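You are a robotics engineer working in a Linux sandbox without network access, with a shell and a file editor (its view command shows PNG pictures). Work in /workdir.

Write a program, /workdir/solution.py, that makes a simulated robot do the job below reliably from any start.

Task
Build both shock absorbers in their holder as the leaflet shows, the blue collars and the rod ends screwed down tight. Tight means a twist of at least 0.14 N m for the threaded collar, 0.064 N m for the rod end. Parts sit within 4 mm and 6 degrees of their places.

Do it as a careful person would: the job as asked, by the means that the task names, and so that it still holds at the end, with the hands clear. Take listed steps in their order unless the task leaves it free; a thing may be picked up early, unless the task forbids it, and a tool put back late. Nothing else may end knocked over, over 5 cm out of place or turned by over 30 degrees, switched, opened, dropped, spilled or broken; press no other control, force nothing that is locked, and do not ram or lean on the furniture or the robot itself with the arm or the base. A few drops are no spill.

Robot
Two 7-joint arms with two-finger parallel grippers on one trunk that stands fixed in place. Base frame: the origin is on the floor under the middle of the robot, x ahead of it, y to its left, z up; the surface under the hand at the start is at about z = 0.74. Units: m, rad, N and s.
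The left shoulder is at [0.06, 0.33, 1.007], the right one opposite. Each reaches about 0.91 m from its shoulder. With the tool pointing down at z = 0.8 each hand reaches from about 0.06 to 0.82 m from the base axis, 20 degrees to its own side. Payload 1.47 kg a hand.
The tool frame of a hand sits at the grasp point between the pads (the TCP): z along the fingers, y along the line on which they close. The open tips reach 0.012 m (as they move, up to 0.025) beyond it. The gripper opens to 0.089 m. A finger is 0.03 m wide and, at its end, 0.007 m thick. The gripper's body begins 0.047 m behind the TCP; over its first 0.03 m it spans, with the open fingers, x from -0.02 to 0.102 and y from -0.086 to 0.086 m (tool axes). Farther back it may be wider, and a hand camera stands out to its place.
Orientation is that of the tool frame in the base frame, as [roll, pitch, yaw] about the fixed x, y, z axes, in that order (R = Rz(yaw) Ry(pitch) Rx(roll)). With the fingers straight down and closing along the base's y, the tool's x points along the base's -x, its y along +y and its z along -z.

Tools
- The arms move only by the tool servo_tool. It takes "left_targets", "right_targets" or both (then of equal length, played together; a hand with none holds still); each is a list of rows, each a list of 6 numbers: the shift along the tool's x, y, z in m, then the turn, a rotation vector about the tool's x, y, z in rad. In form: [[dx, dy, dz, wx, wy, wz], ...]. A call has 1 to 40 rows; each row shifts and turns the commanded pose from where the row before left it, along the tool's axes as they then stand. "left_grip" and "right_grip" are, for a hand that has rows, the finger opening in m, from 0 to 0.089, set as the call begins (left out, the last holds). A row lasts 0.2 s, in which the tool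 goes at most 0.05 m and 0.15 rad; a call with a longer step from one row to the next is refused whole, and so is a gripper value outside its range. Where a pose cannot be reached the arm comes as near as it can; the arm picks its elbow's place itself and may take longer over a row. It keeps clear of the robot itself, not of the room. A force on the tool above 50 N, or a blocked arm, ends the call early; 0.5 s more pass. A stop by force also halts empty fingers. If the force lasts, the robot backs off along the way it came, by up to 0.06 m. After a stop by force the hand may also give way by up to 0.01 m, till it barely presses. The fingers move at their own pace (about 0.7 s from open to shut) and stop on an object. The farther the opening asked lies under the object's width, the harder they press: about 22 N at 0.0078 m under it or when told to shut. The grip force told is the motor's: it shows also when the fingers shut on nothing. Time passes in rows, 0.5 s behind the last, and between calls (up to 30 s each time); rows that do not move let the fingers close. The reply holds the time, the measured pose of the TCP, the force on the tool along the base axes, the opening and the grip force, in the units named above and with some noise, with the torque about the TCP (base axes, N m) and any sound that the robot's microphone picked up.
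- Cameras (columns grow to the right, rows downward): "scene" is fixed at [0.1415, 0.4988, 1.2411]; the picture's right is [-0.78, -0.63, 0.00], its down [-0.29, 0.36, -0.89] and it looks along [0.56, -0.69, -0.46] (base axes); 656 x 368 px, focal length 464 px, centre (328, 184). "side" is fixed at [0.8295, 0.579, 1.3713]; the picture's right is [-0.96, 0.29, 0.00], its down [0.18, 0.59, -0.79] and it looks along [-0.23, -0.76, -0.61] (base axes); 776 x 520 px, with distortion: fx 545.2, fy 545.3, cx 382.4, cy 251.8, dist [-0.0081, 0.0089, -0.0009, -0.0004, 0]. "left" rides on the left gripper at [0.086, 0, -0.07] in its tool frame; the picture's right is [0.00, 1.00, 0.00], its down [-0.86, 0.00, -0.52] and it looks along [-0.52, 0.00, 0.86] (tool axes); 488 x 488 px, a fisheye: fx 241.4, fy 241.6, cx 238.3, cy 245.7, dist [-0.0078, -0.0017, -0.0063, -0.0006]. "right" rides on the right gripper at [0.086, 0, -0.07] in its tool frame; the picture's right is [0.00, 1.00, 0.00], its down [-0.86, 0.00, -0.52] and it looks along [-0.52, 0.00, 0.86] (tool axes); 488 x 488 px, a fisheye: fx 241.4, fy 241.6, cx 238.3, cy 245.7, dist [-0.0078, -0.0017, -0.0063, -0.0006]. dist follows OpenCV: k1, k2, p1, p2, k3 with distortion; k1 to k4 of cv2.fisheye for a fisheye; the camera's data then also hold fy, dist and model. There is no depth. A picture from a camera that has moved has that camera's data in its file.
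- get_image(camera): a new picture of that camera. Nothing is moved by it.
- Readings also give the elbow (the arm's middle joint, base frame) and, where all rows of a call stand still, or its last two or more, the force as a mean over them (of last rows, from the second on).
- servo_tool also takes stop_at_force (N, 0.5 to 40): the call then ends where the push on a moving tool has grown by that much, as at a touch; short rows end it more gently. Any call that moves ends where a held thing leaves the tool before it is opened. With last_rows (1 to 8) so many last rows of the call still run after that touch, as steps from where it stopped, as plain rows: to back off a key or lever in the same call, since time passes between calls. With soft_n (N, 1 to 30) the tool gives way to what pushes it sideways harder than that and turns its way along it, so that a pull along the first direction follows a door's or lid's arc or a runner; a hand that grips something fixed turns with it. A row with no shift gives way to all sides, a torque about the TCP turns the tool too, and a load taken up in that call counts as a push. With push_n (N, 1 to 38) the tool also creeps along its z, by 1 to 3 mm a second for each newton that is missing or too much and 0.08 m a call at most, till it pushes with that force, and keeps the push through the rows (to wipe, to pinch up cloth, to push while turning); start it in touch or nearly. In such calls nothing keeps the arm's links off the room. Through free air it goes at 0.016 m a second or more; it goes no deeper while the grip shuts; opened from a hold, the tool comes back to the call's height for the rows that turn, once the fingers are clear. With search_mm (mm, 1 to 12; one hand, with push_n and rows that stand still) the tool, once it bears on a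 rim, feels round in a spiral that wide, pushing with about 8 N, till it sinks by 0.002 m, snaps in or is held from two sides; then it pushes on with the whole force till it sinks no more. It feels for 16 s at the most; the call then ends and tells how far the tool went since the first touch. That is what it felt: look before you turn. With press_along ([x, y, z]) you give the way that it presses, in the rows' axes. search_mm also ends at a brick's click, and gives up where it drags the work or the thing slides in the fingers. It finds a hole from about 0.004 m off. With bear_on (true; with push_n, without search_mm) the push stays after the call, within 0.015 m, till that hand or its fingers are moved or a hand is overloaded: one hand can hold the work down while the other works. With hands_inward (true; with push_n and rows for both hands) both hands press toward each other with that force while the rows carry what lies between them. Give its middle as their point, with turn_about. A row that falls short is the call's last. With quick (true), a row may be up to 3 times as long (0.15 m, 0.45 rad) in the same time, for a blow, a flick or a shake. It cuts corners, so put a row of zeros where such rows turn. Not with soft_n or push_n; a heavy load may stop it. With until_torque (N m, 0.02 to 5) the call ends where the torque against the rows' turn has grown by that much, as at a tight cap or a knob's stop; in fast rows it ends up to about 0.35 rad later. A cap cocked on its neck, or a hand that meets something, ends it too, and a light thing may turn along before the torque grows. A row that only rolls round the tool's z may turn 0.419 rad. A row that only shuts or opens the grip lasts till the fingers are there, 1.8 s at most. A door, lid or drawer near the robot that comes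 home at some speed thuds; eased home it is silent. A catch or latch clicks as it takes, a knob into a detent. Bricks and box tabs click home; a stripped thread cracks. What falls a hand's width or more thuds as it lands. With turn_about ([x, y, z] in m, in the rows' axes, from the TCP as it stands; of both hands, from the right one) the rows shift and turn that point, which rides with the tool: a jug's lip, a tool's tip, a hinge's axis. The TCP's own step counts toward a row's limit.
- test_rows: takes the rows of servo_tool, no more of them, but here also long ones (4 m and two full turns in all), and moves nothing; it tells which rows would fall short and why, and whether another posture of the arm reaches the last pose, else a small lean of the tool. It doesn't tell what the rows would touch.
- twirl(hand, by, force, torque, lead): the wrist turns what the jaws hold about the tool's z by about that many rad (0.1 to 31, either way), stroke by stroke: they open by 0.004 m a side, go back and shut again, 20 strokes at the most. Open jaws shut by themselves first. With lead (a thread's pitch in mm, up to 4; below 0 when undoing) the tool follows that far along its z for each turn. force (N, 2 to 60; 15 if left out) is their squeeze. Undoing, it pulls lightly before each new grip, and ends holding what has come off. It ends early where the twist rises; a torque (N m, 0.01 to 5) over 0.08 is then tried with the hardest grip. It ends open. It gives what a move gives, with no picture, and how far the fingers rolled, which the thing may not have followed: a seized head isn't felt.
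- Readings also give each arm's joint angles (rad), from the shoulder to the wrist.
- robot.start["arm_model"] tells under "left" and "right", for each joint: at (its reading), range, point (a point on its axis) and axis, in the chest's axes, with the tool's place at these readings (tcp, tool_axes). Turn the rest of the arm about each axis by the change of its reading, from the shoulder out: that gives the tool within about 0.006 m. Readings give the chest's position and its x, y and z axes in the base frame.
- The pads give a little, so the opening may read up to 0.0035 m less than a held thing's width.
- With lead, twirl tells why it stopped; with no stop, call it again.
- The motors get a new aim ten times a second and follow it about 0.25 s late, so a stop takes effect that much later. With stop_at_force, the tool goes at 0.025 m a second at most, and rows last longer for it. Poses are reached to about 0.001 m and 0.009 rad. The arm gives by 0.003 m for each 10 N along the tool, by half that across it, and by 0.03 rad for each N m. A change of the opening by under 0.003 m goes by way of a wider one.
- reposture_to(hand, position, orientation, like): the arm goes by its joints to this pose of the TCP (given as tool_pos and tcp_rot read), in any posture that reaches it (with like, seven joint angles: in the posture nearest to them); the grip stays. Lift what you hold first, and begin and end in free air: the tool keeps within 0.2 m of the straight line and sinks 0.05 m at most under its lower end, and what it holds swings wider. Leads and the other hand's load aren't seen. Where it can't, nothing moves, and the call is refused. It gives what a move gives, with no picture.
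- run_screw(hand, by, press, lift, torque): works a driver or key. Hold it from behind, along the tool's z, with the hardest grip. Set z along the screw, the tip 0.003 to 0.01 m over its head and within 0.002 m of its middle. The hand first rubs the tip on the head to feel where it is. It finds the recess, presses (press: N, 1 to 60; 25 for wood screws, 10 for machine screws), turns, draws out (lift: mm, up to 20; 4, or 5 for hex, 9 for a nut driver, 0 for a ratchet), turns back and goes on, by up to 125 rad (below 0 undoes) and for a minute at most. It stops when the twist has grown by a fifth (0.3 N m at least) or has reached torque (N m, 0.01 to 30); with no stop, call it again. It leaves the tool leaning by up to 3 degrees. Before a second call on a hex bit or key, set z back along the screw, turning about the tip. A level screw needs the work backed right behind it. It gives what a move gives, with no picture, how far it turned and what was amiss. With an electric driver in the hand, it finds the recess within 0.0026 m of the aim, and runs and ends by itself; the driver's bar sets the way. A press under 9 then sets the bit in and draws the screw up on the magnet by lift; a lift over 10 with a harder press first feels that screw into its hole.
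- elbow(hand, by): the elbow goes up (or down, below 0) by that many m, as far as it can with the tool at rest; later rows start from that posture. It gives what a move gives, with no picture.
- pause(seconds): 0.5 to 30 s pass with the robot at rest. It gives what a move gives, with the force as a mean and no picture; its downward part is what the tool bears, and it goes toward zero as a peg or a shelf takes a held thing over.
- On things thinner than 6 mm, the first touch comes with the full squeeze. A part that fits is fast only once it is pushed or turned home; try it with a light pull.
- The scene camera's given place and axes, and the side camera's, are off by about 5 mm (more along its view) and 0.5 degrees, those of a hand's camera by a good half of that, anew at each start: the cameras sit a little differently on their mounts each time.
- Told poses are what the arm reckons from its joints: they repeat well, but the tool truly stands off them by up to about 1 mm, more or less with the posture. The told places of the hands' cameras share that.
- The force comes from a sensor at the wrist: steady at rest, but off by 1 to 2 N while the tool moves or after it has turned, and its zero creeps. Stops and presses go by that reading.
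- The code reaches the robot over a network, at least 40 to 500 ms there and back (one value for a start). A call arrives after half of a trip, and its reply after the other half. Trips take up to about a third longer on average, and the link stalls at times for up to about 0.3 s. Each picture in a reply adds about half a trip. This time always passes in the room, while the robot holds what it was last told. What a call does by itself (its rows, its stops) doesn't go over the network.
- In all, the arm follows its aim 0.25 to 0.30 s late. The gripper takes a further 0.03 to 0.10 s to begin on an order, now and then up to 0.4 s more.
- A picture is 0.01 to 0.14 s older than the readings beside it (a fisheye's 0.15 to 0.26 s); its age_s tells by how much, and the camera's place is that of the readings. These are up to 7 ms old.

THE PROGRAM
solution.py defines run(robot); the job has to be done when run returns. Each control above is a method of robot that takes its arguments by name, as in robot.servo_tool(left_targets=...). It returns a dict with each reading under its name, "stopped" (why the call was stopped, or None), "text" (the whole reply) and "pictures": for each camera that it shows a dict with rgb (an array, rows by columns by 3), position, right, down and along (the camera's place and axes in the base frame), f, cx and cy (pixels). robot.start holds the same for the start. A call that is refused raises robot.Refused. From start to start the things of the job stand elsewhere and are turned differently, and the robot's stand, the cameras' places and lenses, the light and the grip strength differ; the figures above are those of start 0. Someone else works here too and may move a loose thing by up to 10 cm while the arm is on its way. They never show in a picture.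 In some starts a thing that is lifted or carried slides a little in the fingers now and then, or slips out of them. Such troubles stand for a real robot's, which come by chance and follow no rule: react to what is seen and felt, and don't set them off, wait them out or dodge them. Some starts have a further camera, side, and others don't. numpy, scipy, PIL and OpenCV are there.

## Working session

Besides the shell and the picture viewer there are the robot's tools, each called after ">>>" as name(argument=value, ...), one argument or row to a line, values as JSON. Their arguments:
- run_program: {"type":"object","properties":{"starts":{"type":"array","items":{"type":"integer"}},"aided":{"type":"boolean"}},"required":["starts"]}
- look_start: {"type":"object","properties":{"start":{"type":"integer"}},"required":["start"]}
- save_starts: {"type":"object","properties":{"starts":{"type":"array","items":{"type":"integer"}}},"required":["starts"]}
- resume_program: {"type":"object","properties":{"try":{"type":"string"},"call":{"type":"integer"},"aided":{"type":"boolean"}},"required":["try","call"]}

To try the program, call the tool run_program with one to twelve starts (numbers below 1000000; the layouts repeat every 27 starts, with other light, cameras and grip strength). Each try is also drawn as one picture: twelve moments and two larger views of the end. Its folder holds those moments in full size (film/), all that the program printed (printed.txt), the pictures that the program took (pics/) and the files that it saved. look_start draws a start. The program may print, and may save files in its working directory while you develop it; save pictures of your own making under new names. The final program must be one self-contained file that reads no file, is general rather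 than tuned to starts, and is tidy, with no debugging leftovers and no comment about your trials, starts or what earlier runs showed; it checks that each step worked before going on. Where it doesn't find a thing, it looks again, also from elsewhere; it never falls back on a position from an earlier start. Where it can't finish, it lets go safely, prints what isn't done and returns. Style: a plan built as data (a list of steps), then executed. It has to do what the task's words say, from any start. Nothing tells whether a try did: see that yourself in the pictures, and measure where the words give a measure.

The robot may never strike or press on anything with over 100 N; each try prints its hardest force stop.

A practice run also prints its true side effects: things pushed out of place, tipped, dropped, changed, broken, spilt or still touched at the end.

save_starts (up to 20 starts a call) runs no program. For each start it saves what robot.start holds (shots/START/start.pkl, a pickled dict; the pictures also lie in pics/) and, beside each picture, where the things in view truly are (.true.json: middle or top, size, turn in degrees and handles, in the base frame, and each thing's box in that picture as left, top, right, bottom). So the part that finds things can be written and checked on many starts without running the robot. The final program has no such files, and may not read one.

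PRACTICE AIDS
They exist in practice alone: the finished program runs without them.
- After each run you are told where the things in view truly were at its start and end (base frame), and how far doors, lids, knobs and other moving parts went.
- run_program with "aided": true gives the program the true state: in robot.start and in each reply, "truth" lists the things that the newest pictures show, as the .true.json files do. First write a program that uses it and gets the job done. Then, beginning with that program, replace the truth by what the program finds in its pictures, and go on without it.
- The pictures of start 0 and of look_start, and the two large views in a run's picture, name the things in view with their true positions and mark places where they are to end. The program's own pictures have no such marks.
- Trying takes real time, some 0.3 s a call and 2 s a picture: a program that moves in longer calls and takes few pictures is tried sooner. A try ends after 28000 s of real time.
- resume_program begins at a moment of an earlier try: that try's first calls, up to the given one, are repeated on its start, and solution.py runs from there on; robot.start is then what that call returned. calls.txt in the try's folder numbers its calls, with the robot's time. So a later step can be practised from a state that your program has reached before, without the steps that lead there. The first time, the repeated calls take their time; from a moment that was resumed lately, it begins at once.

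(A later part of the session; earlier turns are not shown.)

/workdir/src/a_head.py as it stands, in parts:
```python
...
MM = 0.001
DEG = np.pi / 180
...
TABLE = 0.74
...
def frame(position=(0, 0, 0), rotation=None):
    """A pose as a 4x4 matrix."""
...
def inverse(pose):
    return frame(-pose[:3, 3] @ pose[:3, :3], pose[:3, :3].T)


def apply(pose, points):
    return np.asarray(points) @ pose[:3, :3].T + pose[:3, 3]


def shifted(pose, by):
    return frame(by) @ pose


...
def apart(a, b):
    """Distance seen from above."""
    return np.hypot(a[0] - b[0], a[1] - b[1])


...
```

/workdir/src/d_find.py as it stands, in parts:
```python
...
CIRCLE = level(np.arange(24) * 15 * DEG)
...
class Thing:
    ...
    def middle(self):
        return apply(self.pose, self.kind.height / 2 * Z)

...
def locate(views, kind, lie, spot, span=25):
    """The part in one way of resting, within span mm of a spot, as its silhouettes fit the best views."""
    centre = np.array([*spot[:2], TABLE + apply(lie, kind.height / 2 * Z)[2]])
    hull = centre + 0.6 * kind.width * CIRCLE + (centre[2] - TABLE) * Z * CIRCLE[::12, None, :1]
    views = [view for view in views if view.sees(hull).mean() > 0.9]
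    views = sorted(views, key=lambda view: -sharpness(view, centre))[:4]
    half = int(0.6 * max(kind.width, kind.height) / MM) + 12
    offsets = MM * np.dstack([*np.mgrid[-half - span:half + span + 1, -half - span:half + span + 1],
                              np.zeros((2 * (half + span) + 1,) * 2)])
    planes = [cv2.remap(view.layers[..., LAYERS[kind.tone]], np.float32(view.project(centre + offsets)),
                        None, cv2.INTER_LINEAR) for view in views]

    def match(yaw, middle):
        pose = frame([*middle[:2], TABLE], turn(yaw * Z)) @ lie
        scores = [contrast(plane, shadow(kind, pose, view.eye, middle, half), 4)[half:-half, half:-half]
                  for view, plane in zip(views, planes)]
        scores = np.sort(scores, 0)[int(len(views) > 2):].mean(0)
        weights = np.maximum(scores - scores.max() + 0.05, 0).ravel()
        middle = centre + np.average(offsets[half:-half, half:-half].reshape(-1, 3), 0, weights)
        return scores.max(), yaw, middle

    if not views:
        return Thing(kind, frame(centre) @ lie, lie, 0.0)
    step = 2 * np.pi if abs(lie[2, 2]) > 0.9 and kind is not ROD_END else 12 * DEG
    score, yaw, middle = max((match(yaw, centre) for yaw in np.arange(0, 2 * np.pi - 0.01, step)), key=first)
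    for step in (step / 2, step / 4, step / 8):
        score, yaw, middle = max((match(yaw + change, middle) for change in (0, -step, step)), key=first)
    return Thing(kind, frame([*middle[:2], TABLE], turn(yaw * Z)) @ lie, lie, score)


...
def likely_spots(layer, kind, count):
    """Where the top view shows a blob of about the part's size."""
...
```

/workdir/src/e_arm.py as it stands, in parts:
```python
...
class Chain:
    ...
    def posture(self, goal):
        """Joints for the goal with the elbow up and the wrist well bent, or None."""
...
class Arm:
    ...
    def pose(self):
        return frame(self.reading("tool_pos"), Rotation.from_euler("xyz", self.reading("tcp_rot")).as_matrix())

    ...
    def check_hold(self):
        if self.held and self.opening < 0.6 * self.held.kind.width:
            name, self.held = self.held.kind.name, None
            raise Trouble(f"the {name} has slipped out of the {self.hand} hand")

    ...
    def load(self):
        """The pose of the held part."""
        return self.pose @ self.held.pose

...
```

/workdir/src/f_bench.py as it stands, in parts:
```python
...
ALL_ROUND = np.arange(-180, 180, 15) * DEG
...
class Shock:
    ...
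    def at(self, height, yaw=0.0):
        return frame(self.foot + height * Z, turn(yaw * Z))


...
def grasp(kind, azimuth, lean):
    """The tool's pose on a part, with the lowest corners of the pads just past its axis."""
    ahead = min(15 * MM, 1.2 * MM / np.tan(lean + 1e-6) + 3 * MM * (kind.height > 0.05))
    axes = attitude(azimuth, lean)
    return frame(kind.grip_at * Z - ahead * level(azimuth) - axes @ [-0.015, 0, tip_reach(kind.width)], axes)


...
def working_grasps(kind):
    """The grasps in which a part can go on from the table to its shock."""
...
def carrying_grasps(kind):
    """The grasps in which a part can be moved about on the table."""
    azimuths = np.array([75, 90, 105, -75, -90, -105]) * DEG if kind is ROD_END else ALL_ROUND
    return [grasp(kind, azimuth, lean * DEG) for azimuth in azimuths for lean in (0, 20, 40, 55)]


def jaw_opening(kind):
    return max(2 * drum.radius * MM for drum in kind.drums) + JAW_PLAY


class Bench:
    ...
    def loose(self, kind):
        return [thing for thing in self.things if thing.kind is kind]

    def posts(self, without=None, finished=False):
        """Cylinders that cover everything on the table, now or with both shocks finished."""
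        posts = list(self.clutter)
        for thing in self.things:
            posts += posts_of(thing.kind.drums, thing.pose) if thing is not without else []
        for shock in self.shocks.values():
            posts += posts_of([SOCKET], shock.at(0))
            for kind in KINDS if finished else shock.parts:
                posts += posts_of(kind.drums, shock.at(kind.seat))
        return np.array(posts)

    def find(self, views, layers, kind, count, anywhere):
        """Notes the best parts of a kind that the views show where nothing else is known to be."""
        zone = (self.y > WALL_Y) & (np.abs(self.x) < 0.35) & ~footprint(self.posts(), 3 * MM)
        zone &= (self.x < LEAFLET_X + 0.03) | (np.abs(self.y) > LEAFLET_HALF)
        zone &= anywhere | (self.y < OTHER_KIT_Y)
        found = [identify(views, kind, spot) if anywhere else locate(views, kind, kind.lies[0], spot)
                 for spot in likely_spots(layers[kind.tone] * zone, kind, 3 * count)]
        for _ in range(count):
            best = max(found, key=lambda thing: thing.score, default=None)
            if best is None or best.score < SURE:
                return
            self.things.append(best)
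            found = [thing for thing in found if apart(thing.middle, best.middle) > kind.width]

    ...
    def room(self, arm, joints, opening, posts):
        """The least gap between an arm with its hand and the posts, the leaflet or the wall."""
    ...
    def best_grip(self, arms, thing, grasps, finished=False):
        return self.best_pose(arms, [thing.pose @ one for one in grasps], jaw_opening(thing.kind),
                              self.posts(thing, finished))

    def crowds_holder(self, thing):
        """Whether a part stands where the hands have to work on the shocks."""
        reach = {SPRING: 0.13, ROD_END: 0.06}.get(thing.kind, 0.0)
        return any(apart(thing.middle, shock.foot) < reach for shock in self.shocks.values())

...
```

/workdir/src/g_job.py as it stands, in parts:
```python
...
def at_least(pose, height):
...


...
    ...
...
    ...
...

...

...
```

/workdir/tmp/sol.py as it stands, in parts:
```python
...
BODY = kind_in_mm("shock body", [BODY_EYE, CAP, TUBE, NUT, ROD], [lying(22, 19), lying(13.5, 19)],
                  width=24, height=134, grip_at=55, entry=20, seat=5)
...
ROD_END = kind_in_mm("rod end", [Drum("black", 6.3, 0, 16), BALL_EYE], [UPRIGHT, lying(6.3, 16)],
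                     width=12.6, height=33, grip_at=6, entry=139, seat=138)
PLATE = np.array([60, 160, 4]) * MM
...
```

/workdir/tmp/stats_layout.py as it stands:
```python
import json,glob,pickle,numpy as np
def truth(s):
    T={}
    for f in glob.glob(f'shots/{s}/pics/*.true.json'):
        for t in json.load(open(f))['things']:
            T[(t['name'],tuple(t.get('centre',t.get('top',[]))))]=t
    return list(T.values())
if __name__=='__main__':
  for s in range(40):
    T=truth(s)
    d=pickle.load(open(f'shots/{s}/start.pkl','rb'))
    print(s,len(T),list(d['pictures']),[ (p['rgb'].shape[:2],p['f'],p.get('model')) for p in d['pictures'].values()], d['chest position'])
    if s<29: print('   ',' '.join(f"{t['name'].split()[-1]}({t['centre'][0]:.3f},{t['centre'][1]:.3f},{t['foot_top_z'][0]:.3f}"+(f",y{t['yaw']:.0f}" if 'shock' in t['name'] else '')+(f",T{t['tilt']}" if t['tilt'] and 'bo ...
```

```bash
    """The pose, raised if need be to a height over the table."""
    return shifted(pose, max(0.0, TABLE + height - pose[2, 3]) * Z)


class Worker:
    """Moves the hands about the bench, keeps track of the parts and picks them up."""

    def __init__(self, robot):
        link = Link(robot)
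        self.arms = [Arm(link, hand) for hand in HANDS]
        self.bench = None
        self.stock_known = False

    def other(self, arm):
        return self.arms[arm is self.arms[0]]

    def travel(self, arm, goal, opening=None):
        """Goes up as far as the things in between require, across, and down to the goal."""
        chain, posts = arm.chain, self.bench.posts()
        width = max(arm.opening, opening or 0)
        hang = arm.held.kind.grip_at + 5 * MM if arm.held else 0.0
        for height in np.arange(0.06 + hang, 0.31, 0.03):
            start, end = at_least(arm.aim, height), at_least(goal, height)
            rise, joints = chain.track(arm.joints, [start]), chain.posture(end)
            if rise is None or joints is None:
                continue
            way = chain.swing(start, rise[-1], end, joints)
            course = chain.track(rise[-1], way)
            if (course and np.linalg.norm(chain.forward(course[-1])[1][3] - chain.forward(joints)[1][3]) < 0.06
                    and all(self.bench.room(arm, one, width, posts + [0, 0, hang, 0]) > 0.015 for one in course)):
                if len(rise) > 2 and opening:
                    arm.move(start)
                arm.move(start, *way, *between(end, goal, 0.025, 1), grip=opening)
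                return
        self.reposture(arm, goal, opening)

    def reposture(self, arm, goal, opening=None):
        """Goes to the goal by way of a new posture, taken high over the table."""
        arm.glide(at_least(arm.aim, 0.27))
        for height in (0.27, 0.24, 0.2):
            joints = arm.chain.posture(at_least(goal, height))
            if joints is not None:
                arm.reposture(at_least(goal, height), joints)
                arm.move(goal, stride=0.025, grip=opening)
                return
        raise Trouble(f"the {arm.hand} hand can't reach that far")

    def park(self, arm):
        if np.abs(arm.pose - arm.parking).max() > 0.03:
            self.travel(arm, arm.parking)

    def visit(self, arm, goal, opening=None):
        self.park(self.other(arm))
        self.travel(arm, goal, opening)

    def stations(self, arm):
        """Poses from which a hand overlooks its half of the bench and sees the holder from all sides."""
        posts = self.bench.posts(finished=self.stock_known)
        for x, y, height, azimuth, lean in SURVEY:
            for rise in (0.0, 0.04, 0.08):
                pose = self.bench.holder @ frame([x, y * arm.side, height + rise],
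                                                 attitude(azimuth * arm.side * DEG, lean * DEG))
                joints = arm.chain.posture(pose)
                if joints is not None and self.bench.room(arm, joints, 0.0, posts) > 0.015:
                    yield pose
                    break

    def find_holder(self):
        for arm in self.arms:
            self.reposture(arm, arm.parking, 0.0)
        for (x, y), arm in product(FIRST_LOOKS, self.arms[::-1]):
            self.reposture(arm, frame([x, y * arm.side, 1.01], attitude(0.0, 25 * DEG)))
            holder = find_holder(arm.look())
            if holder is not None:
                return holder
            self.reposture(arm, arm.parking)
        raise Trouble("the holder was not found")

    def survey(self):
        """Finds the holder, the parts and the clutter, and calibrates the hand cameras."""
        self.bench = Bench(self.find_holder())
        seen = {arm: [] for arm in self.arms[::-1]}
        for arm, views in seen.items():
            for pose in self.stations(arm):
                self.visit(arm, pose)
                views.append(arm.look())
        self.bench = Bench(calibrate(seen, self.bench.holder))
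        views = sum(seen.values(), [])
        layers = top_view(views, 0.01)
        for kind in KINDS:
            self.bench.find(views, layers, kind, 2, anywhere=False)
        self.bench.note_clutter(layers)
        self.stock_known = True

    def missing(self):
        """The kinds of which a part is neither on the table, nor in a hand, nor built in."""
        known = [thing.kind for thing in self.bench.things + [arm.held for arm in self.arms if arm.held]]
        known += [kind for shock in self.bench.shocks.values() for kind in shock.parts]
        return [kind for kind in KINDS if known.count(kind) < 2]

    def search(self):
        """Looks for missing parts from above the hand that worked last, then from ever farther stations."""
        if not self.missing():
            return
        last = max(self.arms, key=lambda arm: np.abs(arm.pose - arm.parking).max())
        tour = [(last, at_least(last.aim, 0.2))]
        for arm in (last, self.other(last)):
            tour += sorted(((arm, pose) for pose in self.stations(arm)),
                           key=lambda stop: apart(stop[1][:3, 3], last.aim[:3, 3]))
        views = []
        for arm, pose in tour:
            if arm.chain.posture(pose) is not None and self.missing():
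                self.visit(arm, pose)
                views.append(arm.look())
                layers = top_view(views, 0.01)
                for kind in self.missing():
                    self.bench.find(views, layers, kind, 1, anywhere=True)

    def sight(self, arm, thing):
        """Looks at a part anew. Returns whether it is where it was thought to be."""
        kind, before = thing.kind, thing.pose
        seen = identify([arm.look()], kind, (before @ inverse(thing.lie))[:3, 3])
        if seen.score < 0.85 * SURE:
            self.bench.things.remove(thing)
            raise Trouble(f"the {kind.name} is no longer where it was")
        if seen.lie is not thing.lie:
            thing.pose, thing.lie = seen.pose, seen.lie
            raise Trouble(f"the {kind.name} lies differently")
        spin = rotvec(seen.pose[:3, :3] @ before[:3, :3].T)[2]
        spin = spin if kind is BODY else wrapped(spin, np.pi) if kind is ROD_END or not thing.upright else 0.0
        thing.pose = shifted(swung(before, thing.middle, spin * Z), seen.middle - thing.middle)
        return apart(thing.pose[:3, 3], before[:3, 3]) < 5 * MM and abs(spin) < 20 * DEG

    def pick(self, thing, arms, grasps):
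        """Picks a part up from the table, after a close look. Returns the arm that holds it."""
        kind = thing.kind
        for _ in range(4):
            choice = self.bench.best_grip(arms, thing, grasps)
            if choice is None:
                raise Trouble(f"there is no room to grip the {kind.name}")
            arm, pose = choice
            hold = inverse(thing.pose) @ pose
            top = max(post[2] for post in posts_of(kind.drums, thing.pose))
            tips = apply(pose, hand_points(round(jaw_opening(kind) / MM)))[:, 2].min()
            self.visit(arm, shifted(pose, (top - tips + 0.022) * Z), jaw_opening(kind))
            if self.sight(arm, thing):
                break
        else:
            raise Trouble(f"the {kind.name} does not keep still")
        pose = thing.pose @ hold
        arm.move(shifted(pose, (top - tips + 0.008) * Z))
        arm.glide(pose, stride=4 * MM, stop_at_force=4)
        if arm.pose[2, 3] > pose[2, 3] + 5.5 * MM:
            raise Trouble(f"the fingers met something beside the {kind.name}")
        arm.grip(0.0)
        if not kind.width - 3.5 * MM < arm.opening < jaw_opening(kind) - JAW_PLAY + 3 * MM:
            arm.grip(jaw_opening(kind))
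            raise Trouble(f"the fingers missed the {kind.name}")
        self.bench.things.remove(thing)
        arm.held = Thing(kind, inverse(arm.pose) @ thing.pose)
        arm.held.pose[1, 3] = 0.0
        return arm

    def set_down(self, arm):
        """Stands the held part on a free spot from which it can go on to either shock."""
        bench, kind, hold = self.bench, arm.held.kind, inverse(arm.held.pose)
        fitters = [one for one in self.arms if all(self.can_fit(one, kind, shock) for shock in bench.shocks.values())]
        for spot in bench.free_spots(arm.pose[:3, 3])[:60]:
            if bench.crowds_holder(Thing(kind, frame(spot))):
                continue
            poses = [frame(spot, turn(yaw * Z)) @ hold for yaw in ALL_ROUND]
            choice = bench.best_pose([arm], poses, jaw_opening(kind), bench.posts())
            thing = choice and Thing(kind, choice[1] @ arm.held.pose)
            if thing and bench.best_grip(fitters, thing, working_grasps(kind), finished=True):
                self.visit(arm, shifted(choice[1], 0.012 * Z))
                arm.feel(-0.015 * Z, 3, stride=2 * MM)
                arm.release()
                bench.things.append(thing)
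                return thing
        raise Trouble(f"there is no free spot for the {kind.name}")

    def can_fit(self, arm, kind, shock):
        poses = [shock.at(kind.seat, yaw) @ working_grasps(kind)[0] for yaw in ALL_ROUND]
        return any(arm.chain.posture(pose) is not None and arm.chain.posture(at_least(pose, 0.22)) is not None
                   for pose in poses)

    def move_into_the_open(self, thing):
        return self.set_down(self.pick(thing, self.arms, carrying_grasps(thing.kind)))

    def nearest(self, kind, shock):
        """The loose part of a kind that lies farthest to the shock's side."""
        self.search()
        if not self.bench.loose(kind):
            raise Trouble(f"no {kind.name} was found")
        return max(self.bench.loose(kind), key=lambda thing: thing.middle @ (shock.foot - self.bench.holder[:3, 3]))

    def fetch(self, kind, shock):
        """Picks up a part in a grip that suits the shock. Returns the arm that holds it."""
        thing = self.nearest(kind, shock)
        arms = [arm for arm in self.arms if self.can_fit(arm, kind, shock)]
        if not self.bench.best_grip(arms, thing, working_grasps(kind)):
            thing = self.move_into_the_open(thing)
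        return self.pick(thing, arms, working_grasps(kind))

    def make_room(self):
        """Moves the parts that crowd the holder, or that the standing shocks would shut in."""
        self.search()
        for thing in list(self.bench.things):
            if thing.kind is not BODY and (
                    self.bench.crowds_holder(thing)
                    or not self.bench.best_grip(self.arms, thing, working_grasps(thing.kind), finished=True)
            ) and self.bench.best_grip(self.arms, thing, carrying_grasps(thing.kind)):
                self.move_into_the_open(thing)

    def recover(self):
        """Lifts the hands clear after a mishap and puts a held part back on the table."""
        for arm in self.arms:
            if arm.pose[2, 3] < TABLE + 0.19:
                arm.glide(at_least(arm.aim, 0.2), stride=0.01)
        for arm in self.arms:
            if arm.held and arm.held.kind is not BODY:
                self.set_down(arm)


E
cat > src/h_build.py <<'E'
# ---------------------------------------------------------------- building

NUDGES = [np.zeros(3)] + [radius * MM * level((first + k * 120) * DEG)
                          for radius, first in ((1.0, 0), (1.0, 60), (1.9, 30), (1.9, 90)) for k in range(3)]
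COLLAR_PITCH, COLLAR_TRAVEL, COLLAR_TWIST = 1.5 * MM, 4.3 * MM, 0.14
ROD_END_PITCH, ROD_END_TRAVEL, ROD_END_TWIST = 1.0 * MM, 6.0 * MM, 0.064


class Builder(Worker):
    """The steps of the leaflet."""

    def measure_hold(self, arm, view, drums, shifts, tilt):
        """Corrects how the part is thought to sit in the fingers, which may let it slide and swivel."""
        guess = view.tool @ arm.held.pose
        across = view.tool[:3, 1]
        pads = (inverse(arm.held.pose) @ [0, 0, 0.02, 1])[2] * guess[:3, 2]
        doubt = freedom([0.5 * MM * across, shifts[0] * np.cross(across, guess[:3, 2]), shifts[1] * guess[:3, 2]],
                        [tilt * across], about=pads)
        seen, share = fit([view], drums_outline(drums), guess, doubt, reaches=(9, 6, 4, 2.5, 2, 1.5))
        if share < 0.4:
            raise Trouble(f"the {arm.held.kind.name} sits badly in the fingers")
        arm.held.pose = inverse(view.tool) @ seen

    def hand_over(self, giver):
        """Passes a body from a grip on its cap to the other hand's grip on its tube."""
        taker = self.other(giver)
        give, take = inverse(giver.held.pose), grasp(BODY, 25 * DEG * taker.side, 40 * DEG)
        down, across = unit(take[:3, 2] + give[:3, 2]), unit(take[:3, 2] - give[:3, 2]) * giver.side
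        meeting = frame([self.bench.holder[0, 3] - 0.17, 0, TABLE + 0.18],
                        turn(20 * DEG * Y) @ np.array([np.cross(down, across), across, -down]))
        self.visit(giver, meeting @ give)
        self.travel(taker, meeting @ take @ frame(-0.08 * Z), 0.05)
        self.measure_hold(giver, giver.look(), BODY.drums, (2 * MM, 2 * MM), 4 * DEG)
        taker.move(giver.load @ take @ frame(-0.03 * Z), stride=0.02)
        seen, share = fit([taker.look()], drums_outline((*BODY.drums, ROD_TIP)), giver.load,
                          freedom(2 * MM * giver.load[:3, :2].T, DEG * giver.load[:3, :2].T), (9, 6, 4, 2))
        body = seen if share > 0.4 else giver.load
        taker.move(body @ take @ frame(-0.026 * Z))
        taker.glide(body @ take, stride=5 * MM, stop_at_force=5)
        taker.grip(0.0)
        taken = abs(taker.opening - BODY.width) < 2.5 * MM
        keeper, leaver = (taker, giver) if taken else (giver, taker)
        keeper.held = Thing(BODY, inverse(keeper.pose) @ body)
        leaver.held = None
        leaver.grip(0.05)
        leaver.move(leaver.aim @ frame(-0.08 * Z))
        self.park(leaver)
        if not taken:
            raise Trouble("the other hand missed the body")
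        return taker

    def stand_body(self, hand):
        """Stands a body in a socket, eye down."""
        shock = self.bench.shocks[hand]
        arm = self.arms[HANDS.index(hand)]
        giver = self.other(arm)
        if not arm.held:
            if not giver.held:
                self.pick(self.nearest(BODY, self.bench.shocks[giver.hand]), [giver], working_grasps(BODY))
            self.hand_over(giver)
        yaw = heading(self.bench.holder[:3, 0])
        self.visit(arm, shock.at(0.045, yaw) @ inverse(arm.held.pose))
        self.measure_hold(arm, arm.look(), (*BODY.drums, ROD_TIP), (2 * MM, 2 * MM), 3 * DEG)
        for nudge in NUDGES[:7]:
            arm.move(shifted(shock.at(0.034, yaw), 2 * nudge) @ inverse(arm.held.pose), stride=0.01)
            arm.bring(arm.held.pose[:3, 3], shock.foot + 2 * nudge + 0.034 * Z)
            touched = arm.feel(-0.036 * Z, 6, stride=2 * MM)
            if touched and arm.load[2, 3] < TABLE + BODY.seat + 8 * MM:
                arm.feel(-0.008 * Z, 10, stride=MM)
            if touched and arm.load[2, 3] < TABLE + BODY.seat + 3 * MM:
                return self.leave_in_place(arm, shock)
        raise Trouble("the body did not go into its socket")

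    def leave_in_place(self, arm, shock):
        shock.parts.append(arm.held.kind)
        arm.release()
        arm.move(at_least(arm.aim, 0.19), stride=0.025)

    def line_up(self, arm, shock, tool_pose):
        """Sees the rod's tip and the held part in one picture. Returns the part's pose at the shock's foot."""
        kind = arm.held.kind
        axes = (tool_pose @ arm.held.pose)[:3, :3]
        behind = -(kind.width / 2 + 0.01) * level(heading(tool_pose[:3, 0]))
        self.visit(arm, frame(shock.foot + behind + 0.153 * Z, axes) @ inverse(arm.held.pose))
        view = arm.look()
        tilt = {SPRING: 3 * DEG, COLLAR: 2 * DEG}.get(kind, 0.3 * DEG)
        self.measure_hold(arm, view, kind.drums, (2 * MM, 0.3 * MM), tilt)
        body, share = fit([view], drums_outline([ROD_TIP]), shock.at(BODY.seat), freedom([1.5 * MM * X, 1.5 * MM * Y]))
        return frame([*(body[:2, 3] if share > 0.6 else shock.foot[:2]), TABLE], axes)

    def slide_on(self, kind, hand):
        """Takes a part over the rod and down to its seat."""
        shock = self.bench.shocks[hand]
        arm = self.fetch(kind, shock)
        poses = [shock.at(kind.seat, yaw) @ inverse(arm.held.pose) for yaw in ALL_ROUND]
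        posts = self.bench.posts()
        choice = self.bench.best_pose([arm], poses, jaw_opening(kind), posts[apart(posts.T, shock.foot) > MM])
        if choice is None:
            raise Trouble(f"there is no room to fit the {kind.name}")
        axis = self.line_up(arm, shock, choice[1])
        hold, foot = inverse(arm.held.pose), arm.held.pose[:3, 3]
        arm.move(shifted(axis, 0.153 * Z) @ hold, shifted(axis, 0.146 * Z) @ hold)
        if kind.entry < 0.13 and arm.glide(shifted(axis, (kind.entry + 0.012) * Z) @ hold, stride=5 * MM, stop_at_force=4):
            raise Trouble(f"the {kind.name} met the rod")
        for nudge in NUDGES:
            arm.bring(foot, np.r_[(axis[:3, 3] + nudge)[:2], arm.load[2, 3]])
            entry = arm.load[2, 3] - (TABLE + kind.entry - 7 * MM)
            touched = entry > 0 and arm.feel(-entry * Z, 3, stride=1.3 * MM)
            touched = touched or arm.feel((TABLE + kind.seat - 6 * MM - arm.load[2, 3]) * Z, 3, stride=2.5 * MM)
            if arm.load[2, 3] < TABLE + kind.seat + 4 * MM:
                return self.leave_in_place(arm, shock)
            arm.move(shifted(arm.aim, 3 * MM * Z))
        raise Trouble(f"the {kind.name} did not go down")

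    def stroke_poses(self, shock):
        """The arm that can turn farthest round a collar, and its azimuths at the start and the end."""
        posts = self.bench.posts()
        posts = posts[apart(posts.T, shock.foot) > MM]
        azimuths = np.arange(-180, 180, 5) * DEG
        arcs = []
        for arm in self.arms:
            postures = [arm.chain.posture(shock.at(COLLAR.seat) @ grasp(COLLAR, one, 40 * DEG)) for one in azimuths]
            free = [joints is not None and joints[3] > 0.9
                    and self.bench.room(arm, joints, jaw_opening(COLLAR), posts) > 4 * MM for joints in postures]
            arcs += [(arm, azimuths[run][-1], azimuths[run][0]) for run in ndimage.find_objects(ndimage.label(free)[0])]
        arcs = [arc for arc in arcs if arc[1] - arc[2] > 20 * DEG]
        if not arcs:
            raise Trouble("there is no room to turn the collar")
        return max(arcs, key=lambda arc: arc[1] - arc[2])

    def tighten_collar(self, hand):
        """Turns the collar down stroke by stroke, until letting go relieves the twist that is asked for."""
        shock = self.bench.shocks[hand]
        arm, start, end = self.stroke_poses(shock)
        sunk, twist, opening = 0.0, 0.0, COLLAR.width + 9 * MM

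        def pose(azimuth, depth):
            return shock.at(COLLAR.seat - min(depth, COLLAR_TRAVEL - 0.7 * MM)) @ grasp(COLLAR, azimuth, 40 * DEG)

        def wrist_twist():
            return (arm.reading("wrist_torque") + np.cross(arm.pose[:3, 3] - shock.foot, arm.force))[2]

        self.visit(arm, at_least(pose(start, 0), 0.18), opening)
        arm.move(shifted(pose(start, 0), 0.015 * Z), stride=0.015)
        arm.glide(pose(start, 0), stride=3 * MM, stop_at_force=5)
        for _ in range(int(6 * np.pi / (start - end)) + 12):
            arm.grip(0.0)
            if abs(arm.opening - COLLAR.width) > 3 * MM:
                arm.grip(opening)
                raise Trouble("the fingers missed the collar")
            snug = twist > 0.5 * COLLAR_TWIST
            turns = np.linspace(0, 15 * DEG if snug else start - end, 9 if snug else int((start - end) / 0.1) + 2)[1:]
            stroke = [pose(start - angle, sunk + COLLAR_PITCH * angle / (2 * np.pi)) for angle in turns]
            if arm.glide(*stroke, rest=2, until_torque=COLLAR_TWIST * (1.6 if snug else 1.3)):
                arm.glide(rest=2)
            twist = wrist_twist()
            arm.grip(opening)
            twist -= wrist_twist()
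            if twist > 1.2 * COLLAR_TWIST or (snug and twist > COLLAR_TWIST):
                arm.move(at_least(arm.aim, 0.19), stride=0.02)
                return
            turned = wrapped(start - heading(arm.aim[:3, 0]))
            sunk += COLLAR_PITCH * turned / (2 * np.pi)
            arm.move(*[pose(start - angle, sunk) for angle in np.linspace(turned, 0, int(abs(turned) / 0.135) + 2)[1:]])
        raise Trouble("the collar did not get tight")

    def start_rod_end(self, hand):
        """Sets a rod end on the rod and turns it until a pull shows that the thread has caught."""
        shock = self.bench.shocks[hand]
        arm = self.fetch(ROD_END, shock)
        ahead = heading(shock.foot - arm.chain.shoulder)
        axis = self.line_up(arm, shock, frame(shock.foot, attitude(ahead + 100 * DEG, 0.0)))
        arm.move(*[shifted(axis, height * Z) @ inverse(arm.held.pose) for height in (0.153, 0.145)])
        for nudge in NUDGES[:7]:
            centre = axis[:3, 3] + nudge
            arm.bring(arm.held.pose[:3, 3], centre + 0.145 * Z)
            above = arm.aim
            if arm.feel(-0.013 * Z, 3, stride=0.8 * MM):
                turns = np.linspace(0, 200 * DEG, 27)[1:]
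                arm.move(*[shifted(swung(arm.aim, centre, -angle * Z), -ROD_END_PITCH * angle / (2 * np.pi) * Z)
                           for angle in turns])
                arm.move(shifted(arm.aim, 1.2 * MM * Z))
                resting = arm.aim
                if arm.feel(5 * MM * Z, 3.5, stride=0.5 * MM):
                    arm.move(resting)
                    shock.parts.append(ROD_END)
                    arm.release()
                    shock.turner, shock.grip, shock.top = arm, arm.aim, centre
                    return
                arm.move(*[swung(arm.aim, centre, angle * Z) for angle in turns])
            arm.move(above)
        raise Trouble("the rod end's thread did not catch")

    def tighten_rod_end(self, hand):
        """Twirls the rod end down turn by turn, until the twist is well over what is asked for."""
        shock = self.bench.shocks[hand]
        arm, height = shock.turner, shock.grip[2, 3]
        for turns in range(10):
            height = shock.grip[2, 3] - min(turns * ROD_END_PITCH, ROD_END_TRAVEL - ROD_END_PITCH)
            arm.move(frame([*shock.top[:2], height], attitude(heading(arm.aim[:3, 0]), 0.0)), stride=5 * MM)
            if arm.twirl(2 * np.pi, ROD_END_PITCH, 1.5 * ROD_END_TWIST):
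                arm.grip(jaw_opening(ROD_END))
                arm.move(at_least(arm.aim, 0.215), stride=0.02)
                return
        raise Trouble("the rod end did not get tight")

    def clear_hands(self):
        for arm in self.arms:
            self.park(arm)


# ---------------------------------------------------------------- the plan

@dataclass
class Step:
    title: str
    action: callable
    arguments: tuple = ()
    attempts: int = 6


def make_plan():
    plan = [Step("look over the bench", Builder.survey, attempts=3), Step("make room", Builder.make_room)]
    plan += [Step(f"stand the {side} body", Builder.stand_body, (side,)) for side in HANDS]
    for side in HANDS:
        plan += [Step(f"fit the {side} collar", Builder.slide_on, (COLLAR, side)),
                 Step(f"tighten the {side} collar", Builder.tighten_collar, (side,), attempts=3)]
    plan += [Step(f"fit the {side} {kind.name}", Builder.slide_on, (kind, side))
             for kind in (SPACER, BUMP, SPRING, CUP) for side in HANDS]
    for side in HANDS:
        plan += [Step(f"start the {side} rod end", Builder.start_rod_end, (side,)),
                 Step(f"tighten the {side} rod end", Builder.tighten_rod_end, (side,), attempts=2)]
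    return plan + [Step("take the hands away", Builder.clear_hands)]


def carry_out(builder, step):
    """Tries a step until it works. Returns whether it did."""
    for _ in range(step.attempts):
        try:
            step.action(builder, *step.arguments)
            return True
        except Trouble as trouble:
            print(f"{step.title}: {trouble}")
        try:
            builder.recover()
        except Trouble as trouble:
            print(f"recovering: {trouble}")
    return False


def run(robot):
    builder = Builder(robot)
    plan = make_plan()
    for index, step in enumerate(plan):
        if not carry_out(builder, step):
            print("Not done: " + "; ".join(left.title for left in plan[index:]))
            return
    print("Both shock absorbers are built.")
E
python3 - <<'E'
p='/workdir/src/e_arm.py'; s=open(p).read()
s=s.replace('''    def look(self):''','''    def twirl(self, angle, pitch, torque):
        """Screws on what is between the fingers. Returns whether the twist rose to the torque."""
        stopped = self.link("twirl", hand=self.hand, by=angle, lead=pitch / MM, torque=torque)["stopped"]
        self.aim = self.pose
        return "torque asked for" in (stopped or "")

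    def look(self):''')
open(p,'w').write(s)
p='/workdir/src/d_find.py'; s=open(p).read()
s=s.replace('''    """A loose part, and how well the pictures agreed with it."""
    kind: Kind
    pose: np.ndarray
''','''    """A loose part, its way of resting, and how well the pictures agreed with it."""
    kind: Kind
    pose: np.ndarray
    lie: np.ndarray = field(default_factory=lambda: UPRIGHT)
''').replace("frame(centre) @ lie, 0.0)","frame(centre) @ lie, lie, 0.0)").replace("@ lie, score)","@ lie, lie, score)")
s=s.replace("max(match(yaw, centre) for yaw in np.arange(0, 2 * np.pi - 0.01, step))","max((match(yaw, centre) for yaw in np.arange(0, 2 * np.pi - 0.01, step)), key=first)")
s=s.replace("max(match(yaw + change, middle) for change in (-step, 0, step))","max((match(yaw + change, middle) for change in (0, -step, step)), key=first)")
s=s.replace("key=lambda match: match[0]","key=first")
open(p,'w').write(s)
p='/workdir/src/a_head.py'; s=open(p).read()
s=s.replace("from functools import lru_cache\n","from functools import lru_cache\nfrom itertools import product\nfrom operator import itemgetter\n").replace('HANDS = ("left", "right")\n','HANDS = ("left", "right")\nfirst = itemgetter(0)\n')
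open(p,'w').write(s)
E
cat > dev/mock.py <<'E'
"""kinematic mock: checks planning on saved layouts. ./py dev/mock.py 0 1 2"""
from tools import *
import sys,time; sys.path.insert(0,'tmp')
from stats_layout import truth
S=lib(); globals().update({k:v for k,v in vars(S).items() if not k.startswith('__')})
class Rob:
    class Refused(Exception): pass
    def __init__(s,n):
        s.start=pickle.load(open(f'shots/{n}/start.pkl','rb')); s.c={h:Chain(s.start,h) for h in HANDS}; s.q={h:np.array(s.start[h+'_joint angles']) for h in HANDS}
        s.aim={h:s.c[h].forward(s.q[h])[0] for h in HANDS}; s.w={h:0.089 for h in HANDS}; s.t=0; s.rep=0; s.start.update(s.rd())
    def rd(s,st=None):
        r={'stopped':st}
        for h in HANDS:
            p=s.c[h].forward(s.q[h])[0]; r.update({h+'_tool_pos':p[:3,3],h+'_tcp_rot':Rotation.from_matrix(p[:3,:3]).as_euler('xyz'),h+'_joint angles':s.q[h],h+'_gripper_width':s.w[h],h+'_wrist_force':[0,0,0],h+'_wrist_torque':[0,0,0.2*(s.w[h]<0.036)]})
        return r
    def servo_tool(s,**k):
        h='left' if 'left_targets' in k else 'right'; s.t+=0.9; a=B.arms[h=='right']
        if h+'_grip' in k: s.w[h]=max(k[h+'_grip'],s.kind.width)
        for r in k[h+'_targets']:
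            z=s.aim[h][2,3]; s.aim[h]=s.aim[h]@frame(r[:3],turn(r[3:])); q=s.c[h].follow(s.q[h],s.aim[h],20); s.t+=0.2
            if q is not None: s.q[h]=q
            if 'stop_at_force' in k and a.held:
                p=(s.aim[h]@a.held.pose)[:3,3]
                if any(apart(p,sh.foot)<0.005 for sh in B.bench.shocks.values()) and (p[2]<TABLE+a.held.kind.seat or s.aim[h][2,3]>z): return s.rd('touch')
        return s.rd()
    def reposture_to(s,hand,position,orientation,like):
        s.q[hand]=np.array(like); s.aim[hand]=s.c[hand].forward(s.q[hand])[0]; s.t+=4; s.rep+=1+100*bool(B.arms[hand=='right'].held); return s.rd()
    def twirl(s,**k): return s.rd('torque asked for')
class V: pass
def look(a): v=V(); v.tool=a.pose; return v
Arm.look=look; S.fit=lambda v,o,g,*a,**k:(g,1.0); Worker.sight=lambda *a:True
H=pickle.load(open('tmp/holders.pkl','rb'))
def survey(s):
    for a in s.arms: s.reposture(a,a.parking)
    s.bench=b=Bench(frame([*H[n],TABLE]))
    for a in s.arms[::-1]:
        for p in s.stations(a): s.visit(a,p)
    for k in KINDS:
        for t in truth(n):
            if t['name']==k.name:
                yaw=(t['yaw']+90)*DEG; c=np.array([*t['centre'][:2],TABLE])-(0.048*level(yaw) if k is BODY else 0)
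                b.things.append(Thing(k,frame(c,turn(yaw*Z))@k.lies[0],k.lies[0]))
    m=((abs(b.x-0.11)<0.015)&(abs(abs(b.y)-0.262)<0.015))|((abs(b.x-0.07)<0.06)&(abs(b.y-0.378)<0.008))|((abs(b.x+0.05)<0.017)&(abs(b.y-0.41)<0.017))
    b.note_clutter({'a':m*1.0}); s.stock_known=True
Worker.survey=survey
om=Worker.move_into_the_open
def mv(s,t): log.append(t.kind.name.split()[-1][:3]+('' if cur=='make room' else '*')); return om(s,t)
Worker.move_into_the_open=mv
osp=Builder.stroke_poses
def sp(s,sh): r=osp(s,sh); log.append(f'{r[0].hand[0]}{r[1]/DEG:.0f}..{r[2]/DEG:.0f}'); return r
Builder.stroke_poses=sp
for n in map(int,sys.argv[1:]):
    r=Rob(n); B=Builder(r); log=[]; t0=time.time(); ok=True
    for st in make_plan():
        cur=st.title; r.kind=next((k for k in KINDS if k.name.split()[-1] in cur and not(k is SPRING and 'cup' in cur)),BODY)
        op=Worker.pick
        def pk(s,t,*a): r.kind=t.kind; return op(s,t,*a)
        Builder.pick=pk; st.attempts=2
        if not carry_out(B,st): ok=False; break
    print(n,ok,f't{r.t:.0f} cpu{time.time()-t0:.0f} rep{r.rep}',*log)
E
cat > tmp/k.py <<'E'
from tools import *
S=lib(); H={}
for n in range(27):
    st=pickle.load(open(f'shots/{n}/start.pkl','rb')); p=st['pictures']['scene']
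    P=S.apply(S.inverse(S.camera_pose(p)),S.CELLS+0.004*S.Z); uv=np.float32(P[...,:2]/P[...,2:]*p['f']+[p['cx'],p['cy']])
    im=np.float32(cv2.remap(p['rgb'],uv,None,1)); r=(im[...,0]-im[...,1])/(im.sum(2)+15); r-=np.median(r[170:270,230:370]); r=np.clip(r/0.08,0,1)
    sc=S.contrast(r,np.pad(np.ones((30,80),np.float32),8),8); sc[:190]=0; sc[260:]=0; c=S.CELLS.reshape(-1,3)[sc.argmax()][:2]
    H[n]=(0.63+0.05*round((c[0]-0.63)/0.05),-0.06+0.05*round((c[1]+0.06)/0.05))
print({k:np.round(v,2).tolist() for k,v in H.items()}); pickle.dump(H,open('tmp/holders.pkl','wb'))
E
./py tmp/k.py; ./py dev/mock.py 0 1
```

```text
{0: [0.68, -0.11], 1: [0.63, -0.06], 2: [0.63, -0.11], 3: [0.63, -0.06], 4: [0.63, -0.06], 5: [0.63, -0.06], 6: [0.63, -0.16], 7: [0.63, -0.16], 8: [0.63, -0.16], 9: [0.63, -0.06], 10: [0.63, -0.11], 11: [0.63, -0.06], 12: [0.63, -0.06], 13: [0.63, -0.06], 14: [0.63, -0.11], 15: [0.63, -0.06], 16: [0.63, -0.16], 17: [0.63, -0.06], 18: [0.63, -0.06], 19: [0.63, -0.11], 20: [0.63, -0.06], 21: [0.63, -0.06], 22: [0.63, -0.06], 23: [0.63, -0.06], 24: [0.63, -0.06], 25: [0.63, -0.06], 26: [0.63, -0.06]}
0 True t728 cpu12 rep308 spr sto cup r-10..-70 r115..50 end*
1 True t682 cpu11 rep411 end end r-5..-70 r135..55
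```

```bash
cd /workdir; ./py dev/mock.py $(seq 2 14) > tmp/o1 2>&1 & ./py dev/mock.py $(seq 15 26) > tmp/o2 2>&1; wait; cat tmp/o1 tmp/o2 | cut -c1-200
```

```text
stand the left body: there is no room to grip the shock body
stand the left body: there is no room to grip the shock body
2 False t89 cpu2 rep2
3 True t660 cpu11 rep213 cup r-5..-70 r135..55
4 True t675 cpu10 rep310 end r-5..-70 r135..55
5 True t695 cpu12 rep309 spr col end r-5..-70 r135..55
6 True t680 cpu12 rep112 spr sto cup r-10..-95 r135..45
7 True t678 cpu12 rep209 spr cup end r-10..-95 r135..45
8 True t693 cpu10 rep211 end end r-10..-95 r135..45
9 True t665 cpu11 rep309 spr r-5..-70 r135..55
10 True t668 cpu11 rep211 spr r-5..-80 r135..50 end*
fit the right bump stop: there is no room to grip the bump stop
fit the right bump stop: there is no room to grip the bump stop
11 False t462 cpu9 rep8 spr end r-5..-70 r135..55 sto* sto*
12 True t684 cpu11 rep312 spr end end r-5..-70 r135..55
13 True t664 cpu11 rep312 spa r-5..-70 r135..55
start the left rod end: there is no room to grip the rod end
start the left rod end: there is no room to grip the rod end
14 False t536 cpu10 rep207 spr r-5..-80 r135..50 end* end*
15 True t709 cpu13 rep211 spr spr end end r-5..-70 r135..55
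stand the right body: there is no room to grip the shock body
stand the right body: there is no room to grip the shock body
16 False t209 cpu4 rep4 spr spr end
17 True t627 cpu10 rep109 sto r-5..-70 r135..55
start the left rod end: there is no room to grip the rod end
start the left rod end: there is no room to grip the rod end
18 False t567 cpu11 rep108 spr r-5..-70 r135..55 end* end*
start the right rod end: there is no room to grip the rod end
start the right rod end: there is no room to grip the rod end
19 False t674 cpu12 rep212 spr cup end r-5..-80 r135..50 end* end*
stand the right body: there is no room to grip the shock body
stand the right body: there is no room to grip the shock body
20 False t148 cpu2 rep5
21 True t687 cpu13 rep515 spr sto end r-5..-70 r135..55
22 True t700 cpu12 rep515 spr end r-5..-70 r135..55
23 True t680 cpu11 rep315 spr r-5..-70 r135..55
start the right rod end: there is no room to grip the rod end
start the right rod end: there is no room to grip the rod end
24 False t618 cpu11 rep109 col end r-5..-70 r135..55 end* end*
25 True t702 cpu13 rep209 spr spr sto r-5..-70 r135..55
26 True t692 cpu12 rep310 spr sto end r-5..-70 r135..55
```

```bash
cd /workdir; python3 - <<'E'
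import pickle
H=pickle.load(open('tmp/holders.pkl','rb')); H[14]=(0.63,-0.06); pickle.dump(H,open('tmp/holders.pkl','wb'))
p='src/f_bench.py'; s=open(p).read()
s=s.replace('''    azimuths = np.array([75, 90, 105, -75, -90, -105]) * DEG if kind is ROD_END else ALL_ROUND
    return [grasp(kind, azimuth, lean * DEG) for azimuth in azimuths for lean in (0, 20, 40, 55)]
''','''    if kind is not ROD_END:
        return [grasp(kind, azimuth, lean * DEG) for azimuth in ALL_ROUND for lean in (0, 20, 40, 55)]
    return [shifted(grasp(kind, (across + askew) * DEG, lean * DEG), higher * MM * Z)
            for across in (90, -90) for askew in (0, -15, 15)
            for lean, higher in ((0, 0), (20, 0), (40, 0), (55, 0), (0, 20))]
''')
s=s.replace('''    def posts(self, without''','''    def ground(self, point):
        """The place under a point, on the table or on the holder's plate."""
        on_plate = (np.abs(apply(inverse(self.holder), point)) < PLATE / 2)[:2].all()
        return np.array([*point[:2], TABLE + PLATE[2] * on_plate])

    def posts(self, without''')
s=s.replace("for spot in likely_spots(layers[kind.tone] * zone, kind, 3 * count)]","for spot in map(self.ground, likely_spots(layers[kind.tone] * zone, kind, 3 * count))]")
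open(p,'w').write(s)
p='src/d_find.py'; s=open(p).read()
s=s.replace("centre = np.array([*spot[:2], TABLE + apply(lie, kind.height / 2 * Z)[2]])","centre = spot + apply(lie, kind.height / 2 * Z)[2] * Z")
s=s.replace("(centre[2] - TABLE) * Z * CIRCLE[::12, None, :1]","np.multiply.outer([[1], [-1]], centre - spot)")
s=s.replace("[*middle[:2], TABLE]","[*middle[:2], spot[2]]").replace("frame(centre) @ lie, lie","frame(spot) @ lie, lie")
open(p,'w').write(s)
p='src/g_job.py'; s=open(p).read()
s=s.replace("(before @ inverse(thing.lie))[:3, 3])","self.bench.ground((before @ inverse(thing.lie))[:3, 3]))")
s=s.replace("if not kind.width - 3.5 * MM < arm.opening","if not kind.width - (7 if kind is ROD_END else 3.5) * MM < arm.opening")
s=s.replace('''        fitters = [one for one in self.arms if all(self.can_fit(one, kind, shock) for shock in bench.shocks.values())]
''','''        fitters = self.fitters(kind, *bench.shocks.values())
''')
old=s[s.index("    def can_fit"):s.index("    def move_into_the_open")]
s=s.replace(old,'''    def fitters(self, kind, *shocks):
        """The arms that reach all these shocks with a part."""
        def reaches(arm, shock):
            poses = [shock.at(kind.seat, yaw) @ working_grasps(kind)[0] for yaw in ALL_ROUND]
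            return any(all(arm.chain.posture(one) is not None for one in (pose, at_least(pose, 0.22))) for pose in poses)
        return [arm for arm in self.arms if all(reaches(arm, shock) for shock in shocks)]

''')
s=s.replace("arms = [arm for arm in self.arms if self.can_fit(arm, kind, shock)]","arms = self.fitters(kind, shock)")
old=s[s.index("    def make_room"):s.index("    def recover")]
s=s.replace(old,'''    def awkward(self, thing):
        """Whether a part crowds the holder or would be shut in by the shocks, and can be moved now."""
        bench, grasps = self.bench, carrying_grasps(thing.kind)
        behind = bench.holder[0, 3] - 0.05 < thing.middle[0] and apart(thing.middle, bench.holder[:3, 3]) < 0.25
        shut_in = behind and not bench.best_grip(self.fitters(thing.kind, *bench.shocks.values()), thing,
                                                 working_grasps(thing.kind), finished=True)
        return (shut_in or bench.crowds_holder(thing)) and bench.best_grip(self.arms, thing, grasps)

    def make_room(self):
        self.search()
        for thing in 2 * self.bench.things:
            if thing.kind is not BODY and thing in self.bench.things and self.awkward(thing):
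                self.move_into_the_open(thing)

''')
open(p,'w').write(s)
p='src/e_arm.py'; s=open(p).read()
s=s.replace("0.6 * self.held.kind.width","0.4 * self.held.kind.width")
open(p,'w').write(s)
p='dev/mock.py'; s=open(p).read()
s=s.replace("    print(n,ok,","""    if not ok:
        for t in B.bench.loose(r.kind):
            for a in B.arms:
                o=[]
                for g in (working_grasps if r.kind is BODY else carrying_grasps)(r.kind):
                    q=a.chain.posture(t.pose@g); hi=a.chain.posture(at_least(t.pose@g,0.2))
                    if q is not None: o.append((round(B.bench.room(a,q,jaw_opening(r.kind),B.bench.posts(t))/MM),int(hi is not None)))
                print('  ',t.middle.round(3),a.hand,sorted(o)[::-1][:6])
    print(n,ok,""")
open(p,'w').write(s)
E
./py dev/mock.py 2 11 14 16 > tmp/o1 2>&1 & ./py dev/mock.py 18 19 20 24 > tmp/o2 2>&1; wait; cat tmp/o1 tmp/o2 | cut -c1-200 | uniq
```

```text
stand the left body: there is no room to grip the shock body
   [0.525 0.011 0.762] left [(2, 1)]
   [0.525 0.011 0.762] right [(2, 1), (2, 1), (2, 1)]
   [ 0.584 -0.28   0.762] left []
   [ 0.584 -0.28   0.762] right [(-10, 1)]
2 False t89 cpu2 rep2
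fit the right bump stop: there is no room to grip the bump stop
   [ 0.771 -0.157  0.746] left [(-49, 1)]
   [ 0.771 -0.157  0.746] right [(-8, 1), (-11, 1), (-11, 1), (-11, 1), (-12, 1), (-12, 1)]
11 False t462 cpu10 rep8 spr end r-5..-70 r135..55 sto* sto*
14 True t668 cpu11 rep309 spr end end r-5..-70 r135..55
stand the right body: there is no room to grip the shock body
   [ 0.715 -0.033  0.762] left [(2, 0), (0, 1), (-5, 1)]
   [ 0.715 -0.033  0.762] right [(2, 1), (0, 1)]
16 False t209 cpu6 rep4 spr spr end
start the left rod end: there is no room to grip the rod end
   [ 0.634 -0.063  0.756] left [(-7, 1), (-12, 0), (-13, 1), (-14, 0), (-14, 0), (-14, 0)]
   [ 0.634 -0.063  0.756] right [(-12, 1), (-12, 1), (-12, 1), (-13, 1), (-14, 1), (-14, 1)]
   [ 0.596 -0.278  0.756] left []
   [ 0.596 -0.278  0.756] right [(60, 1), (60, 1), (58, 1), (58, 1), (57, 1), (57, 1)]
18 False t567 cpu11 rep108 spr r-5..-70 r135..55 end* end*
start the right rod end: there is no room to grip the rod end
   [ 0.812 -0.307  0.756] left []
   [ 0.812 -0.307  0.756] right [(-40, 1), (-44, 1), (-48, 1)]
19 False t674 cpu13 rep212 spr cup end r-5..-80 r135..50 end* end*
stand the right body: there is no room to grip the shock body
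   [0.71  0.057 0.762] left [(-10, 1), (-12, 1)]
   [0.71  0.057 0.762] right [(-7, 1), (-10, 0), (-11, 1)]
20 False t148 cpu3 rep5
start the right rod end: there is no room to grip the rod end
   [ 0.748 -0.114  0.756] left [(-4, 1)]
   [ 0.748 -0.114  0.756] right [(0, 1), (-1, 1), (-2, 1), (-6, 0), (-9, 1), (-13, 1)]
24 False t625 cpu11 rep9 r-5..-70 col* r135..55 end* end* end*
```

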